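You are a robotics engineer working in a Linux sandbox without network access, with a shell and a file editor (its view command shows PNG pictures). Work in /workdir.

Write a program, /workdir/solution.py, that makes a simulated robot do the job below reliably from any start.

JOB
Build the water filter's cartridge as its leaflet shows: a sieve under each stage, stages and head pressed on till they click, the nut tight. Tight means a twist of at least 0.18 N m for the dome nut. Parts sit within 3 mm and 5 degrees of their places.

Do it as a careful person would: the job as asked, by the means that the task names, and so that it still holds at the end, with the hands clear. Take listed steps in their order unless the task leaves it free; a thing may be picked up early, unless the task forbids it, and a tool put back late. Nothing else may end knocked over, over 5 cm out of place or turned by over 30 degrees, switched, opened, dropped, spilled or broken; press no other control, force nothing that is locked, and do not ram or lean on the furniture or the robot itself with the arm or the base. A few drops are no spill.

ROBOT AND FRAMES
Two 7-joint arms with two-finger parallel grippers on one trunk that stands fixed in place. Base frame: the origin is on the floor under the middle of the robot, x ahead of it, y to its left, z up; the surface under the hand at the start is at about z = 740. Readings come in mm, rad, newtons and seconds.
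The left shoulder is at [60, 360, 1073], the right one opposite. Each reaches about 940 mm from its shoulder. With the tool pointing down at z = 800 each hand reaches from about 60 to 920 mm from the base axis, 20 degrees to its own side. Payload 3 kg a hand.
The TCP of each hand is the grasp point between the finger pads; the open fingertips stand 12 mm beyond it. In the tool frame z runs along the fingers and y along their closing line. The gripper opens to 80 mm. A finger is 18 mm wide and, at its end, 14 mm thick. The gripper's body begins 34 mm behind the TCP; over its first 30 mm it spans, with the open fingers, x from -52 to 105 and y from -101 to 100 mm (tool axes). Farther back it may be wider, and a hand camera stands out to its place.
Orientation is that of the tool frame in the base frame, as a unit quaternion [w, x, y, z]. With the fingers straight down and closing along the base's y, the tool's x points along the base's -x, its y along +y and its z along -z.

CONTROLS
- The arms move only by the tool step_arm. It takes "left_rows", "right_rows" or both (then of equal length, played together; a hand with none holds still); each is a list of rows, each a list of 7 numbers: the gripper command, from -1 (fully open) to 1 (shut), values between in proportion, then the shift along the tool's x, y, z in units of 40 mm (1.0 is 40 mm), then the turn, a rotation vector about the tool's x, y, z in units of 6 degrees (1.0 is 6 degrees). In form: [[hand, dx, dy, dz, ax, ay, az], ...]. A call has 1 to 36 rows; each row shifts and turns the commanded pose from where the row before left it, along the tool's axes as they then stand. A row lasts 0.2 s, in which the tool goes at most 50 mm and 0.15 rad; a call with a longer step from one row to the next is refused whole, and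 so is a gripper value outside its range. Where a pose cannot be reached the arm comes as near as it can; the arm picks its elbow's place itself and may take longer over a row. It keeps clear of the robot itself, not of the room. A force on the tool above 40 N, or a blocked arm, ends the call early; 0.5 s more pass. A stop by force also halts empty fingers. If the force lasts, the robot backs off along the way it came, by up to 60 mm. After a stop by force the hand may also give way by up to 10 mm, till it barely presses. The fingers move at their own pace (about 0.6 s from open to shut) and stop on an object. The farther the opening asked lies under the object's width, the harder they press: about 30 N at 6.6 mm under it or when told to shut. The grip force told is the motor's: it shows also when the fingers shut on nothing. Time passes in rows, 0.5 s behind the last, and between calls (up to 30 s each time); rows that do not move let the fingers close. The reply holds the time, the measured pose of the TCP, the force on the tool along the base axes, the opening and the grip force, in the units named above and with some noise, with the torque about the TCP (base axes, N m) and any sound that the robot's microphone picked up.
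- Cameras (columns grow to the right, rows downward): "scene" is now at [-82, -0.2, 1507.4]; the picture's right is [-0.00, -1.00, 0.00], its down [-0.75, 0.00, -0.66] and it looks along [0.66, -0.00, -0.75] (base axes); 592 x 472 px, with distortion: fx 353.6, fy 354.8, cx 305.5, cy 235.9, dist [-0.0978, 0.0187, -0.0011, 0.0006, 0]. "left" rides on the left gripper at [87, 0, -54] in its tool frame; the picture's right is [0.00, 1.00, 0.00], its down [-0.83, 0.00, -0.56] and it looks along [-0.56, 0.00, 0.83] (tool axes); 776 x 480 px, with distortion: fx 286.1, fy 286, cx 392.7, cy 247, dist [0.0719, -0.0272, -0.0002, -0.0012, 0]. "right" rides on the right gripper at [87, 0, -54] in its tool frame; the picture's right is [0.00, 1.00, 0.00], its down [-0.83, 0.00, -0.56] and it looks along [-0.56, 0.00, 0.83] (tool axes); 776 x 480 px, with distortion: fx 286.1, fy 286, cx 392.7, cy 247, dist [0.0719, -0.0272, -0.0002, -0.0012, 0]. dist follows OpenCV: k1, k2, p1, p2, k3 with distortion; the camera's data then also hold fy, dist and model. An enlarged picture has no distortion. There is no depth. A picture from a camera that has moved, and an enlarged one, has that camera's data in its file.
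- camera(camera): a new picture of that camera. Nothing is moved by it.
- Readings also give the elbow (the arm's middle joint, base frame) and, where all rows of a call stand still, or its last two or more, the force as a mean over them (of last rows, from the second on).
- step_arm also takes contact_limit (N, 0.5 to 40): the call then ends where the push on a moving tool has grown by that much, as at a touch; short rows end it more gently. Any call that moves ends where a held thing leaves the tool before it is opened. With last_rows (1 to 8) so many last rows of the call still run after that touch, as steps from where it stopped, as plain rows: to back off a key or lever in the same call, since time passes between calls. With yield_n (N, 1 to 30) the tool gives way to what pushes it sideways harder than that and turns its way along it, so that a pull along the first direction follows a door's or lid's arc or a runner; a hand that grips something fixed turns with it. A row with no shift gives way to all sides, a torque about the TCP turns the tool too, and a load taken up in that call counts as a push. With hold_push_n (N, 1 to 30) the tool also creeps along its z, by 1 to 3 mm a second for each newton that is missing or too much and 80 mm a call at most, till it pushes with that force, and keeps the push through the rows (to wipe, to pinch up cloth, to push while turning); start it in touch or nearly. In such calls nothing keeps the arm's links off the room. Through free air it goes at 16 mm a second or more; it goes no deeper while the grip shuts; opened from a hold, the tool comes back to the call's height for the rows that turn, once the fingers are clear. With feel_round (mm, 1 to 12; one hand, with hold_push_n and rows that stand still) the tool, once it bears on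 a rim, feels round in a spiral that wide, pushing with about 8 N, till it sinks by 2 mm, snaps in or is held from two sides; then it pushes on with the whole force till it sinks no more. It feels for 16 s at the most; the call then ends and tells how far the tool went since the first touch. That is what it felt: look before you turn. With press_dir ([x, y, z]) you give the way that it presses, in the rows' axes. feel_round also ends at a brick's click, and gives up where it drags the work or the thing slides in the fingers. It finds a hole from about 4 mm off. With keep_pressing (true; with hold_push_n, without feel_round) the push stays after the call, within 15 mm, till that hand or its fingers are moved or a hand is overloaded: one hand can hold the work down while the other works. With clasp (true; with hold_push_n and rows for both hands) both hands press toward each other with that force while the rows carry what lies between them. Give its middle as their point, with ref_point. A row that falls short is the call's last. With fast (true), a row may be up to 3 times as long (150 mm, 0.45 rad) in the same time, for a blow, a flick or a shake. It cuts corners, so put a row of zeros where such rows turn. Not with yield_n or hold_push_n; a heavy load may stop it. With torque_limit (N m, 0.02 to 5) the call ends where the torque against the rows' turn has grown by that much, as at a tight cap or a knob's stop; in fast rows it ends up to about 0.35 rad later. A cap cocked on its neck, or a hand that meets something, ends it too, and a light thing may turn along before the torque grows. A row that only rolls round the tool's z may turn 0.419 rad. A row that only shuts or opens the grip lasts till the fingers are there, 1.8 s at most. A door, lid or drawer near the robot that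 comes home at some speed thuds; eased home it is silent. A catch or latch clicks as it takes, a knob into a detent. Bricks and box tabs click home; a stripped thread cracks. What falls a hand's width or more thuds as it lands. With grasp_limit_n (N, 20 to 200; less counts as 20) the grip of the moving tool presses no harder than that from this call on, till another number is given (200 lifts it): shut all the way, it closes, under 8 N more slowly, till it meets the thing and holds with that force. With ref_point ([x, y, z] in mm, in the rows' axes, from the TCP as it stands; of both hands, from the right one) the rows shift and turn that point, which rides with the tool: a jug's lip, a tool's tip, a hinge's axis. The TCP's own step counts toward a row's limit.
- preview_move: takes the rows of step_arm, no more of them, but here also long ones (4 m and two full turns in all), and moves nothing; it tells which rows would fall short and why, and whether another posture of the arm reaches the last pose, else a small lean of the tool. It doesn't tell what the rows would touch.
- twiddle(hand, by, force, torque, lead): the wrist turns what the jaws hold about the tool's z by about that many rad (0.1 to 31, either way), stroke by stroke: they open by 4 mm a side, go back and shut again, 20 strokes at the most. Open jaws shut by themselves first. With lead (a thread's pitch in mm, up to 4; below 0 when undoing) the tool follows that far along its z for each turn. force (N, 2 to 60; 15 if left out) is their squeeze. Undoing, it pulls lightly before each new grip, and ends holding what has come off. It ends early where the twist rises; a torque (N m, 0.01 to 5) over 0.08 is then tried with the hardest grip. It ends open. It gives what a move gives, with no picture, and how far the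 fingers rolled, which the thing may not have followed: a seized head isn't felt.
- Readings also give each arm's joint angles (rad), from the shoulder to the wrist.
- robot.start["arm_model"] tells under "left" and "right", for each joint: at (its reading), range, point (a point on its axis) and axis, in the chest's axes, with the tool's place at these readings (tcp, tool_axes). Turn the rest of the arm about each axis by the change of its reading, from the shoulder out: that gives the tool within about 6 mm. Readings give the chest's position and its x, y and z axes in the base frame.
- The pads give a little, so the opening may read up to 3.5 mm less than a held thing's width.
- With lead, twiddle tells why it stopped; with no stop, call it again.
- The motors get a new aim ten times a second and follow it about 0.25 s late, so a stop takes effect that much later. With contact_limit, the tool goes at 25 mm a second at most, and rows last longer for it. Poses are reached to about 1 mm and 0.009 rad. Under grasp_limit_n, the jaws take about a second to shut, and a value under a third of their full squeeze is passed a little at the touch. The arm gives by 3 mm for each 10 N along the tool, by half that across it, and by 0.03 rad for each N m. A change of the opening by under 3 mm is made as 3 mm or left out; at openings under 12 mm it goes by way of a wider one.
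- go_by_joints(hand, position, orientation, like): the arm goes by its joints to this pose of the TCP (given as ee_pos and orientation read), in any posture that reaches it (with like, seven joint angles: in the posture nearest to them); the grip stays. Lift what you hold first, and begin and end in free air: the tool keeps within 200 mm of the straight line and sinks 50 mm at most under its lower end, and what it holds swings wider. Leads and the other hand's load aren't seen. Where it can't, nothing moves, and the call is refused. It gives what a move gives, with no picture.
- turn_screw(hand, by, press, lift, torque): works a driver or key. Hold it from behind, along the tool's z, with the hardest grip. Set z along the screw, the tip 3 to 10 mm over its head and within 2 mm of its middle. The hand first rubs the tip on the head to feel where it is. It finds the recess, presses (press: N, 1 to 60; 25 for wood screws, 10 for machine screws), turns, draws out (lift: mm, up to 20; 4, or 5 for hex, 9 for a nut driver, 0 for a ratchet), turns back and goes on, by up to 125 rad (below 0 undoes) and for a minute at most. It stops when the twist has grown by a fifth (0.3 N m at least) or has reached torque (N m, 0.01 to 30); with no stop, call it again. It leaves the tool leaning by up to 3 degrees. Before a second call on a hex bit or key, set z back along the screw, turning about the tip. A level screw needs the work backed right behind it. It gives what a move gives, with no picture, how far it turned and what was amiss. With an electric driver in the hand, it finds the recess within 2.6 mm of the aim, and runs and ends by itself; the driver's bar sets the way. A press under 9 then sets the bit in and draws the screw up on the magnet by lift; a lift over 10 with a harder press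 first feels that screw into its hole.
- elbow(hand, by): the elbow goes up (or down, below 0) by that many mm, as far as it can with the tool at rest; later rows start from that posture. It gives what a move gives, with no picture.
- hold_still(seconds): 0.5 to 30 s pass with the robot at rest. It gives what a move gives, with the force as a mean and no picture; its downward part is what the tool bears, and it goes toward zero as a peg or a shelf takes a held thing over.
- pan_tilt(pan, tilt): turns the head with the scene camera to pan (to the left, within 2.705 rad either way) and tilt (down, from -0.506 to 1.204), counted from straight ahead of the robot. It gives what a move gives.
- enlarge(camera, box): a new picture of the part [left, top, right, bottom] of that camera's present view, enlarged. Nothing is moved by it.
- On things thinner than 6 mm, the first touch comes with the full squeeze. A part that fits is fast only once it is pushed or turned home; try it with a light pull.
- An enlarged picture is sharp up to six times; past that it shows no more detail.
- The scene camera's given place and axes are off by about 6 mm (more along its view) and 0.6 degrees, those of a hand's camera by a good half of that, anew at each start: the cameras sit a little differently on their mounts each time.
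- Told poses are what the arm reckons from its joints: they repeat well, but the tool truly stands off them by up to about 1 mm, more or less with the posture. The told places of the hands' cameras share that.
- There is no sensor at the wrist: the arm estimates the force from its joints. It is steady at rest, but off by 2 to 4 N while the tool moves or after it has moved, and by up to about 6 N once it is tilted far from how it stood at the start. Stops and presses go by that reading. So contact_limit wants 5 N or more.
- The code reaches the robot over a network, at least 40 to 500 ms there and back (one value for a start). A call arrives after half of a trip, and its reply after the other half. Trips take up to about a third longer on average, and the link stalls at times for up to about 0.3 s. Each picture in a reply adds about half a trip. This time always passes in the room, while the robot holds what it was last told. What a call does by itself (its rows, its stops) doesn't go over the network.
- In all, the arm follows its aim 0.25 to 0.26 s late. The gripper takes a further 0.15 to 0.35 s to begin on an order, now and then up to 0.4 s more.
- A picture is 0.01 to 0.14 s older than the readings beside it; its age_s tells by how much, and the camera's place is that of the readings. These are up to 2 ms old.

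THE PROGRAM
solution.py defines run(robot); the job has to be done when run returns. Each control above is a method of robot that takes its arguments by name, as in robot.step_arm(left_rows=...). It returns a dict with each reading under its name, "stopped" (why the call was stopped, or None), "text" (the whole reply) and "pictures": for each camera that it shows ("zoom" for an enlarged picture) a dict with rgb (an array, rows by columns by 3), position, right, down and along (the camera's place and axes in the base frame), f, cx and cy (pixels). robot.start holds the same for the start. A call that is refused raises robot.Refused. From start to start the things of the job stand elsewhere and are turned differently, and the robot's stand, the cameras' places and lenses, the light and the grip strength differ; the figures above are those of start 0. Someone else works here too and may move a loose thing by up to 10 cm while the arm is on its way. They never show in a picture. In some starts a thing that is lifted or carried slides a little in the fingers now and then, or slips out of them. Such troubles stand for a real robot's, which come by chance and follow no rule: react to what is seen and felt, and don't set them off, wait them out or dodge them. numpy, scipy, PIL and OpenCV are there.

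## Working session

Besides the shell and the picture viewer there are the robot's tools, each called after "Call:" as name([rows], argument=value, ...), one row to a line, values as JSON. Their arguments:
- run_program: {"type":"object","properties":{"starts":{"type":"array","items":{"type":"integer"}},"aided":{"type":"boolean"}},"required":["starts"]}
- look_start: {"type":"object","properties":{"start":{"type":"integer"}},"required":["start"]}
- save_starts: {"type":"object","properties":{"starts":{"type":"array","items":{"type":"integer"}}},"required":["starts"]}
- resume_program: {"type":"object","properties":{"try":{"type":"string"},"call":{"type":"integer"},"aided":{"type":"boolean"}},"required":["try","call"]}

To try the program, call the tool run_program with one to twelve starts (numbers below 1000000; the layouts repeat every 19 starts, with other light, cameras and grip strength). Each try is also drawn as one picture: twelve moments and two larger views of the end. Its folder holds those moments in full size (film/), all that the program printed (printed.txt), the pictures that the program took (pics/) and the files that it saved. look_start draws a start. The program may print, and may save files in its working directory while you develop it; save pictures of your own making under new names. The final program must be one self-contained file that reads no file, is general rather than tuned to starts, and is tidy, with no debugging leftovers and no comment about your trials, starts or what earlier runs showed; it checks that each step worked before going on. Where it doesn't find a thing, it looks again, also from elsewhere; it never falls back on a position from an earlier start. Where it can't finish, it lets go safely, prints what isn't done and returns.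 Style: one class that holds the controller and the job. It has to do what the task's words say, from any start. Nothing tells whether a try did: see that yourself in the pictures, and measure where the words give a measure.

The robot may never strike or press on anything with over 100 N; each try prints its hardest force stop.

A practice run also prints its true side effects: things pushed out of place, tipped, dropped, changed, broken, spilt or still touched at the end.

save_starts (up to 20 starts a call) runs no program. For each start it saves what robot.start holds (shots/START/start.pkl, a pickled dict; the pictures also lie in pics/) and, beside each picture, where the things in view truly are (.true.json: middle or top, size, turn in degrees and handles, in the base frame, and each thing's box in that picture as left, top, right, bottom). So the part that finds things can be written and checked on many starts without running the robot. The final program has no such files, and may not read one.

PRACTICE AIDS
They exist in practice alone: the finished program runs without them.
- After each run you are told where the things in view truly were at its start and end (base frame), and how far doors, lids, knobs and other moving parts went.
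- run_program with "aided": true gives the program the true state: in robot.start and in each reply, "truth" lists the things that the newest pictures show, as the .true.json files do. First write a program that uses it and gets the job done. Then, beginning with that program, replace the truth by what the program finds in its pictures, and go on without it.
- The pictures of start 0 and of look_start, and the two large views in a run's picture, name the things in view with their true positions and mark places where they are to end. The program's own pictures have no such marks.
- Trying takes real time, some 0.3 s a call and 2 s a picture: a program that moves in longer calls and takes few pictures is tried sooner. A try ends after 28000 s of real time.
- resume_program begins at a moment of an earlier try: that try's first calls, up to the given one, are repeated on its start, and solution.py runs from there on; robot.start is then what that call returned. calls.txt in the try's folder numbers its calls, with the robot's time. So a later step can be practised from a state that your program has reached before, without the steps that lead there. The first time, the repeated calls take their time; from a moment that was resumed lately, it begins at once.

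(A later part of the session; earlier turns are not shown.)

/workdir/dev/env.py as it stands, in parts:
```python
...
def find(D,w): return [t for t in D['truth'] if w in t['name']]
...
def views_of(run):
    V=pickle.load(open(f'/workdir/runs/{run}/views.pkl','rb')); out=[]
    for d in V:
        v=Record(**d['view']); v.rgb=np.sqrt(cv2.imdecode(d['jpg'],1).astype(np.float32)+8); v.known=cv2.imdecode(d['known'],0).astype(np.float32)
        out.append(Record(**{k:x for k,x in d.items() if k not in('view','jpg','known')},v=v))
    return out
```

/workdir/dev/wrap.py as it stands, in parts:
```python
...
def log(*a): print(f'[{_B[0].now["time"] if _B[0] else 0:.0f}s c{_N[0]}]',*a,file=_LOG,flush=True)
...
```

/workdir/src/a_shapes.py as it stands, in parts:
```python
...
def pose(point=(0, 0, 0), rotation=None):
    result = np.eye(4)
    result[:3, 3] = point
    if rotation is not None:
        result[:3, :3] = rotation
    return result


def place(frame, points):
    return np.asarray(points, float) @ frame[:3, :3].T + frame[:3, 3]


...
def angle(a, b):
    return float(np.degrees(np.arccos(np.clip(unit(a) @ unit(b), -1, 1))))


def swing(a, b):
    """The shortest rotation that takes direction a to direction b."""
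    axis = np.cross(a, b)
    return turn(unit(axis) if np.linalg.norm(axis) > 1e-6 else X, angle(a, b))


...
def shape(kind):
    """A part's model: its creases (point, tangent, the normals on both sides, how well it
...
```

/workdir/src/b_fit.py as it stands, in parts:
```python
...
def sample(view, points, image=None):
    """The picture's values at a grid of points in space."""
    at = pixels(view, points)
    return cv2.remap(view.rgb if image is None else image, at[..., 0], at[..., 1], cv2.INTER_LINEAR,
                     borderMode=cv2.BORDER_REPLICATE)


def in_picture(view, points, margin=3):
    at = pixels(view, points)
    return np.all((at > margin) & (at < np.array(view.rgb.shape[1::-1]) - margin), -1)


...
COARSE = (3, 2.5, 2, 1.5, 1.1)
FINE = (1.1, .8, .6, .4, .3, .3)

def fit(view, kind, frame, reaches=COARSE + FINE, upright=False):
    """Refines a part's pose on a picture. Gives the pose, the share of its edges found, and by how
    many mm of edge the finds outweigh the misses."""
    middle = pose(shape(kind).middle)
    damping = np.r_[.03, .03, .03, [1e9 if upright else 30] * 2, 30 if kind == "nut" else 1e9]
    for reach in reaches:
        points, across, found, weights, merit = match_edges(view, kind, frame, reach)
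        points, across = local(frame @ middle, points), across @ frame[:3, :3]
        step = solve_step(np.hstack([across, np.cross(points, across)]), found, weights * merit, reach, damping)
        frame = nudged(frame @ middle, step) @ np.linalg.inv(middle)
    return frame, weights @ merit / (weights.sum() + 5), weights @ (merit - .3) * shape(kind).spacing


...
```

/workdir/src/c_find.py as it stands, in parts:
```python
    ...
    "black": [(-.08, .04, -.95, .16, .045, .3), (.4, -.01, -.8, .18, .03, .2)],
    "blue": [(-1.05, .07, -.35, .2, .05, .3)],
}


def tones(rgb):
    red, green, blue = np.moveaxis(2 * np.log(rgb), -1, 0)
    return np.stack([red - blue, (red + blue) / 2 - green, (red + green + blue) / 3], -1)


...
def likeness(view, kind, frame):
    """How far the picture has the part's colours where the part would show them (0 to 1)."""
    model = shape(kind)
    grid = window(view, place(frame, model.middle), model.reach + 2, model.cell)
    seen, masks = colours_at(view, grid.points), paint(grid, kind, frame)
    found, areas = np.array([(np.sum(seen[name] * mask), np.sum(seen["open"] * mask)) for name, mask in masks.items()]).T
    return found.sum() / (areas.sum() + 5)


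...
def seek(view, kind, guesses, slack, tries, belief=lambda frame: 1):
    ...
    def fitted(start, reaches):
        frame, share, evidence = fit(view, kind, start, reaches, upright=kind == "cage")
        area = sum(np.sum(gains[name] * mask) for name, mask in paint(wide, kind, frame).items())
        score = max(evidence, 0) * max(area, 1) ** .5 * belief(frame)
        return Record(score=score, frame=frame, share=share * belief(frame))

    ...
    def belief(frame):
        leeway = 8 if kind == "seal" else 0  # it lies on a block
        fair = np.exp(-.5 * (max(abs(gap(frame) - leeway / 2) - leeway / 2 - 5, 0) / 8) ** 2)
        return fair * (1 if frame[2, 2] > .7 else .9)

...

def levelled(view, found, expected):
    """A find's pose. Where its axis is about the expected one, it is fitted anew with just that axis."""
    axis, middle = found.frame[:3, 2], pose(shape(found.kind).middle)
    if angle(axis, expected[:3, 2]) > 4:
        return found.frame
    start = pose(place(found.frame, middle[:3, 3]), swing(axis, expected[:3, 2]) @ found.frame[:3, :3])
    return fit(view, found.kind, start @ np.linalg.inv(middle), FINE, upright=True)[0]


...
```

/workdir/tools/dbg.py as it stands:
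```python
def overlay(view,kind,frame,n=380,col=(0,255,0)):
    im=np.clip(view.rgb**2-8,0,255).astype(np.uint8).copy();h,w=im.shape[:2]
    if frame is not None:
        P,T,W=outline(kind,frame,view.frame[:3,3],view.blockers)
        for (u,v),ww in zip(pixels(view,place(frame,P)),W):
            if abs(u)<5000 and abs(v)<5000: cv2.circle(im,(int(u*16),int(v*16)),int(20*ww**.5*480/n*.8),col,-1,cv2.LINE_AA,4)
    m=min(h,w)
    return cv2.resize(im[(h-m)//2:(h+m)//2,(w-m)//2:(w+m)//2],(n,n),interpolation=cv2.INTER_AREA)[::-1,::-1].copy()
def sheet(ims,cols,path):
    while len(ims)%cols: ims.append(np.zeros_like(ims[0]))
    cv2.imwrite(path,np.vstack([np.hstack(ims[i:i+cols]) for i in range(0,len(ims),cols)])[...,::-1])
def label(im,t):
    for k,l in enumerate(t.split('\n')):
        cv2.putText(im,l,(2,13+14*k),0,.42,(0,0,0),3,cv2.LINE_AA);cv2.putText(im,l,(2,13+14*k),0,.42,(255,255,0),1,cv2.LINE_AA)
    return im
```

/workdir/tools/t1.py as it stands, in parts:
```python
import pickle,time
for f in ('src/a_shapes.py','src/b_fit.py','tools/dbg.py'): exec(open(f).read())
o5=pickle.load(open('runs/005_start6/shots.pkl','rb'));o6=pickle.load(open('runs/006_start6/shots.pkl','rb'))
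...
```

```bash
cd /workdir && cp -r src /tmp/src_v1 && python3 - <<'EOF'
def edit(p,pairs):
    s=open(p).read()
    for a,b in pairs:
        assert s.count(a)==1,(p,s.count(a),a)
        s=s.replace(a,b)
    open(p,'w').write(s)
edit('src/b_fit.py',[
('''def fit(view, kind, frame, reaches=COARSE + FINE, upright=False):
    """Refines a part's pose on a picture. Gives the pose, the share of its edges found, and by how
    many mm of edge the finds outweigh the misses."""
    middle = pose(shape(kind).middle)
    damping = np.r_[.03, .03, .03, [1e9 if upright else 30] * 2, 30 if kind == "nut" else 1e9]
''','''def fit(view, kind, frame, reaches=COARSE + FINE, fixed=""):
    """Refines a part's pose on a picture, but for the fixed ones of its shifts (xyz) and turns (XYZ). Gives
    the pose, the share of its edges found, and by how many mm of edge the finds outweigh the misses."""
    middle, fixed = pose(shape(kind).middle), fixed + {"nut": "", "cage": "XYZ"}.get(kind, "Z")
    damping = [1e9 if way in fixed else 30 if way.isupper() else .03 for way in "xyzXYZ"]
'''),
])
edit('src/c_find.py',[
('''    found, areas = np.array([(np.sum(seen[name] * mask), np.sum(seen["open"] * mask)) for name, mask in masks.items()]).T
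    return found.sum() / (areas.sum() + 5)
''','''    found = np.array([np.sum(seen[name] * mask) for name, mask in masks.items()])
    areas = np.array([np.sum(seen["open"] * mask) for mask in masks.values()])
    return float(np.exp((areas @ np.log(found / (areas + 1) + .01) - 15) / (areas.sum() + 5)))


def shows(view, point):
    """Whether a point lies in a part of the picture that nothing known covers."""
    return in_picture(view, point) and sample(view, point[None, None], view.known)[0, 0] < .5
'''),
('''fit(view, kind, start, reaches, upright=kind == "cage")''','''fit(view, kind, start, reaches)'''),
('''def levelled(view, found, expected):
    """A find's pose. Where its axis is about the expected one, it is fitted anew with just that axis."""
    axis, middle = found.frame[:3, 2], pose(shape(found.kind).middle)
    if angle(axis, expected[:3, 2]) > 4:
        return found.frame
    start = pose(place(found.frame, middle[:3, 3]), swing(axis, expected[:3, 2]) @ found.frame[:3, :3])
    return fit(view, found.kind, start @ np.linalg.inv(middle), FINE, upright=True)[0]
''','''def confirm(view, kind, guesses, fixed="", belief=lambda frame: 1):
    """Fits a part that is expected in one of some poses, the likeliest first. Gives the best find."""
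    finds = []
    for guess in guesses:
        frame, share, _ = fit(view, kind, guess, fixed=fixed)
        finds.append(Record(kind=kind, frame=frame, mark=share * likeness(view, kind, frame) ** .5 * belief(frame)))
        if finds[-1].mark > SURE:
            break
    return max(finds, key=lambda find: find.mark)


def levelled(view, found, expected=Z):
    """A find's pose. Where its axis is about the expected one, it is fitted anew with just that axis."""
    axis, middle = found.frame[:3, 2], pose(shape(found.kind).middle)
    if angle(axis, expected) > 3:
        return found.frame
    start = pose(place(found.frame, middle[:3, 3]), swing(axis, expected) @ found.frame[:3, :3])
    return fit(view, found.kind, start @ np.linalg.inv(middle), FINE, "XY")[0]
'''),
('''def tones(rgb):''','''FAIR, SURE = .42, .62  # marks of a find that is to be believed, and of one that needs no further search


def tones(rgb):'''),
('''    "blue": [(-1.05, .07, -.35, .2, .05, .3)],
}

''','''    "blue": [(-1.05, .07, -.35, .2, .05, .3)],
}'''),
])
s=open('src/c_find.py').read().replace('}\nFAIR','}\nFAIR'); open('src/c_find.py','w').write(s)
EOF
grep -n "FAIR, SURE" -B3 -A3 src/c_find.py
cat > /tmp/t.py <<'EOF'
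exec(open('/workdir/dev/env.py').read())
for run in ('013_start20','013_start25'):
    out=[]
    for d in views_of(run):
        if hasattr(d,'kind'):
            f,sh,_=fit(d.v,d.kind,d.frame,FINE[-1:]); out.append(f"{d.n}:{d.tag[:5]}:{d.kind[:5]} {sh:.2f}/{likeness(d.v,d.kind,d.frame):.2f}")
    print(' | '.join(out))
EOF
OMP_NUM_THREADS=1 python3 /tmp/t.py
```

```text
14-    "black": [(-.08, .04, -.95, .16, .045, .3), (.4, -.01, -.8, .18, .03, .2)],
15-    "blue": [(-1.05, .07, -.35, .2, .05, .3)],
16-}
17:FAIR, SURE = .42, .62  # marks of a find that is to be believed, and of one that needs no further search
18-
19-
20-def tones(rgb):
0:hunt:cage 0.76/0.99 | 9:hunt:clay  0.41/0.06 | 10:hunt:sand  0.37/0.05 | 11:hunt:zeoli 0.37/0.05 | 12:hunt:carbo 0.41/0.21 | 13:hunt:head 0.76/0.90 | 14:hunt:clay  0.75/0.27 | 15:hunt:sand  0.75/0.14 | 16:hunt:zeoli 0.75/0.14 | 17:hunt:carbo 0.75/0.77 | 18:hunt:clay  0.76/0.85 | 19:hunt:sand  0.76/0.07 | 20:hunt:zeoli 0.76/0.07 | 21:hunt:sand  0.59/0.79 | 22:hunt:zeoli 0.59/0.14 | 23:hunt:zeoli 0.80/0.86 | 24:hunt:seal 0.79/0.87 | 25:hunt:dome 0.78/0.88 | 26:hunt:sieve 0.31/0.90 | 27:hunt:sieve 0.89/0.94 | 28:hunt:sieve 0.86/0.94 | 29:hunt:sieve 0.81/0.93 | 30:hunt:sieve 0.80/0.91 | 31:hunt:nut 0.79/0.79 | 32:inspe:sieve 0.89/0.88 | 33:inspe:sieve 0.32/0.48 | 34:inspe:sieve 0.87/0.90 | 35:see_l:sieve 0.82/0.62 | 37:check:sieve 0.86/0.62 | 38:inspe:clay  0.83/0.84 | 39:see_l:clay  0.81/0.84 | 41:inspe:sieve 0.87/0.92 | 42:see_l:sieve 0.83/0.60 | 44:check:sieve 0.85/0.64 | 45:inspe:sand  0.84/0.78 | 46:see_l:sand  0.82/0.65 | 48:inspe:sieve 0.90/0.92 | 49:see_l:sieve 0.82/0.61 | 51:check:sieve 0.86/0.62 | 52:inspe:zeoli 0.83/0.83 | 53:see_l:zeoli 0.81/0.76 | 55:hunt:sieve 0.81/0.93 | 56:inspe:sieve 0.88/0.91 | 57:inspe:sieve 0.86/0.91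 | 58:see_l:sieve 0.51/0.74 | 60:inspe:sieve 0.83/0.91 | 61:inspe:sieve 0.82/0.91 | 62:see_l:sieve 0.82/0.77 | 64:check:sieve 0.84/0.61 | 65:inspe:carbo 0.85/0.82 | 66:see_l:carbo 0.87/0.74 | 68:inspe:head 0.74/0.91 | 69:see_l:head 0.68/0.81 | 71:inspe:seal 0.86/0.85 | 72:see_l:seal 0.53/0.01 | 73:inspe:seal 0.14/0.26
0:hunt:cage 0.78/0.99 | 9:hunt:clay  0.41/0.13 | 10:hunt:sand  0.44/0.05 | 11:hunt:zeoli 0.44/0.05 | 12:hunt:carbo 0.38/0.41 | 13:hunt:head 0.86/0.88 | 14:hunt:clay  0.75/0.22 | 15:hunt:sand  0.75/0.13 | 16:hunt:zeoli 0.75/0.14 | 17:hunt:carbo 0.75/0.80 | 18:hunt:clay  0.73/0.88 | 19:hunt:sand  0.73/0.10 | 20:hunt:zeoli 0.73/0.10 | 21:hunt:sand  0.85/0.85 | 22:hunt:zeoli 0.85/0.16 | 23:hunt:zeoli 0.78/0.85 | 24:hunt:seal 0.86/0.86 | 25:hunt:dome 0.47/0.62 | 26:hunt:sieve 0.89/0.94 | 27:hunt:dome 0.30/0.66 | 28:hunt:sieve 0.85/0.93 | 29:hunt:dome 0.30/0.65 | 30:hunt:sieve 0.81/0.94 | 31:hunt:dome 0.31/0.65 | 32:hunt:sieve 0.82/0.93 | 33:hunt:dome 0.81/0.87 | 34:hunt:nut 0.82/0.86 | 35:inspe:sieve 0.83/0.92 | 36:see_l:sieve 0.49/0.54 | 37:inspe:sieve 0.76/0.93 | 38:inspe:sieve 0.86/0.91 | 39:inspe:sieve 0.85/0.89 | 40:see_l:sieve 0.77/0.46 | 42:check:sieve 0.71/0.56 | 43:inspe:clay  0.87/0.85 | 44:see_l:clay  0.83/0.83 | 46:inspe:sieve 0.85/0.89 | 47:see_l:sieve 0.78/0.52 | 49:check:sieve 0.79/0.55 | 50:inspe:sand  0.83/0.63 | 51:see_l:sand  0.81/0.59
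```

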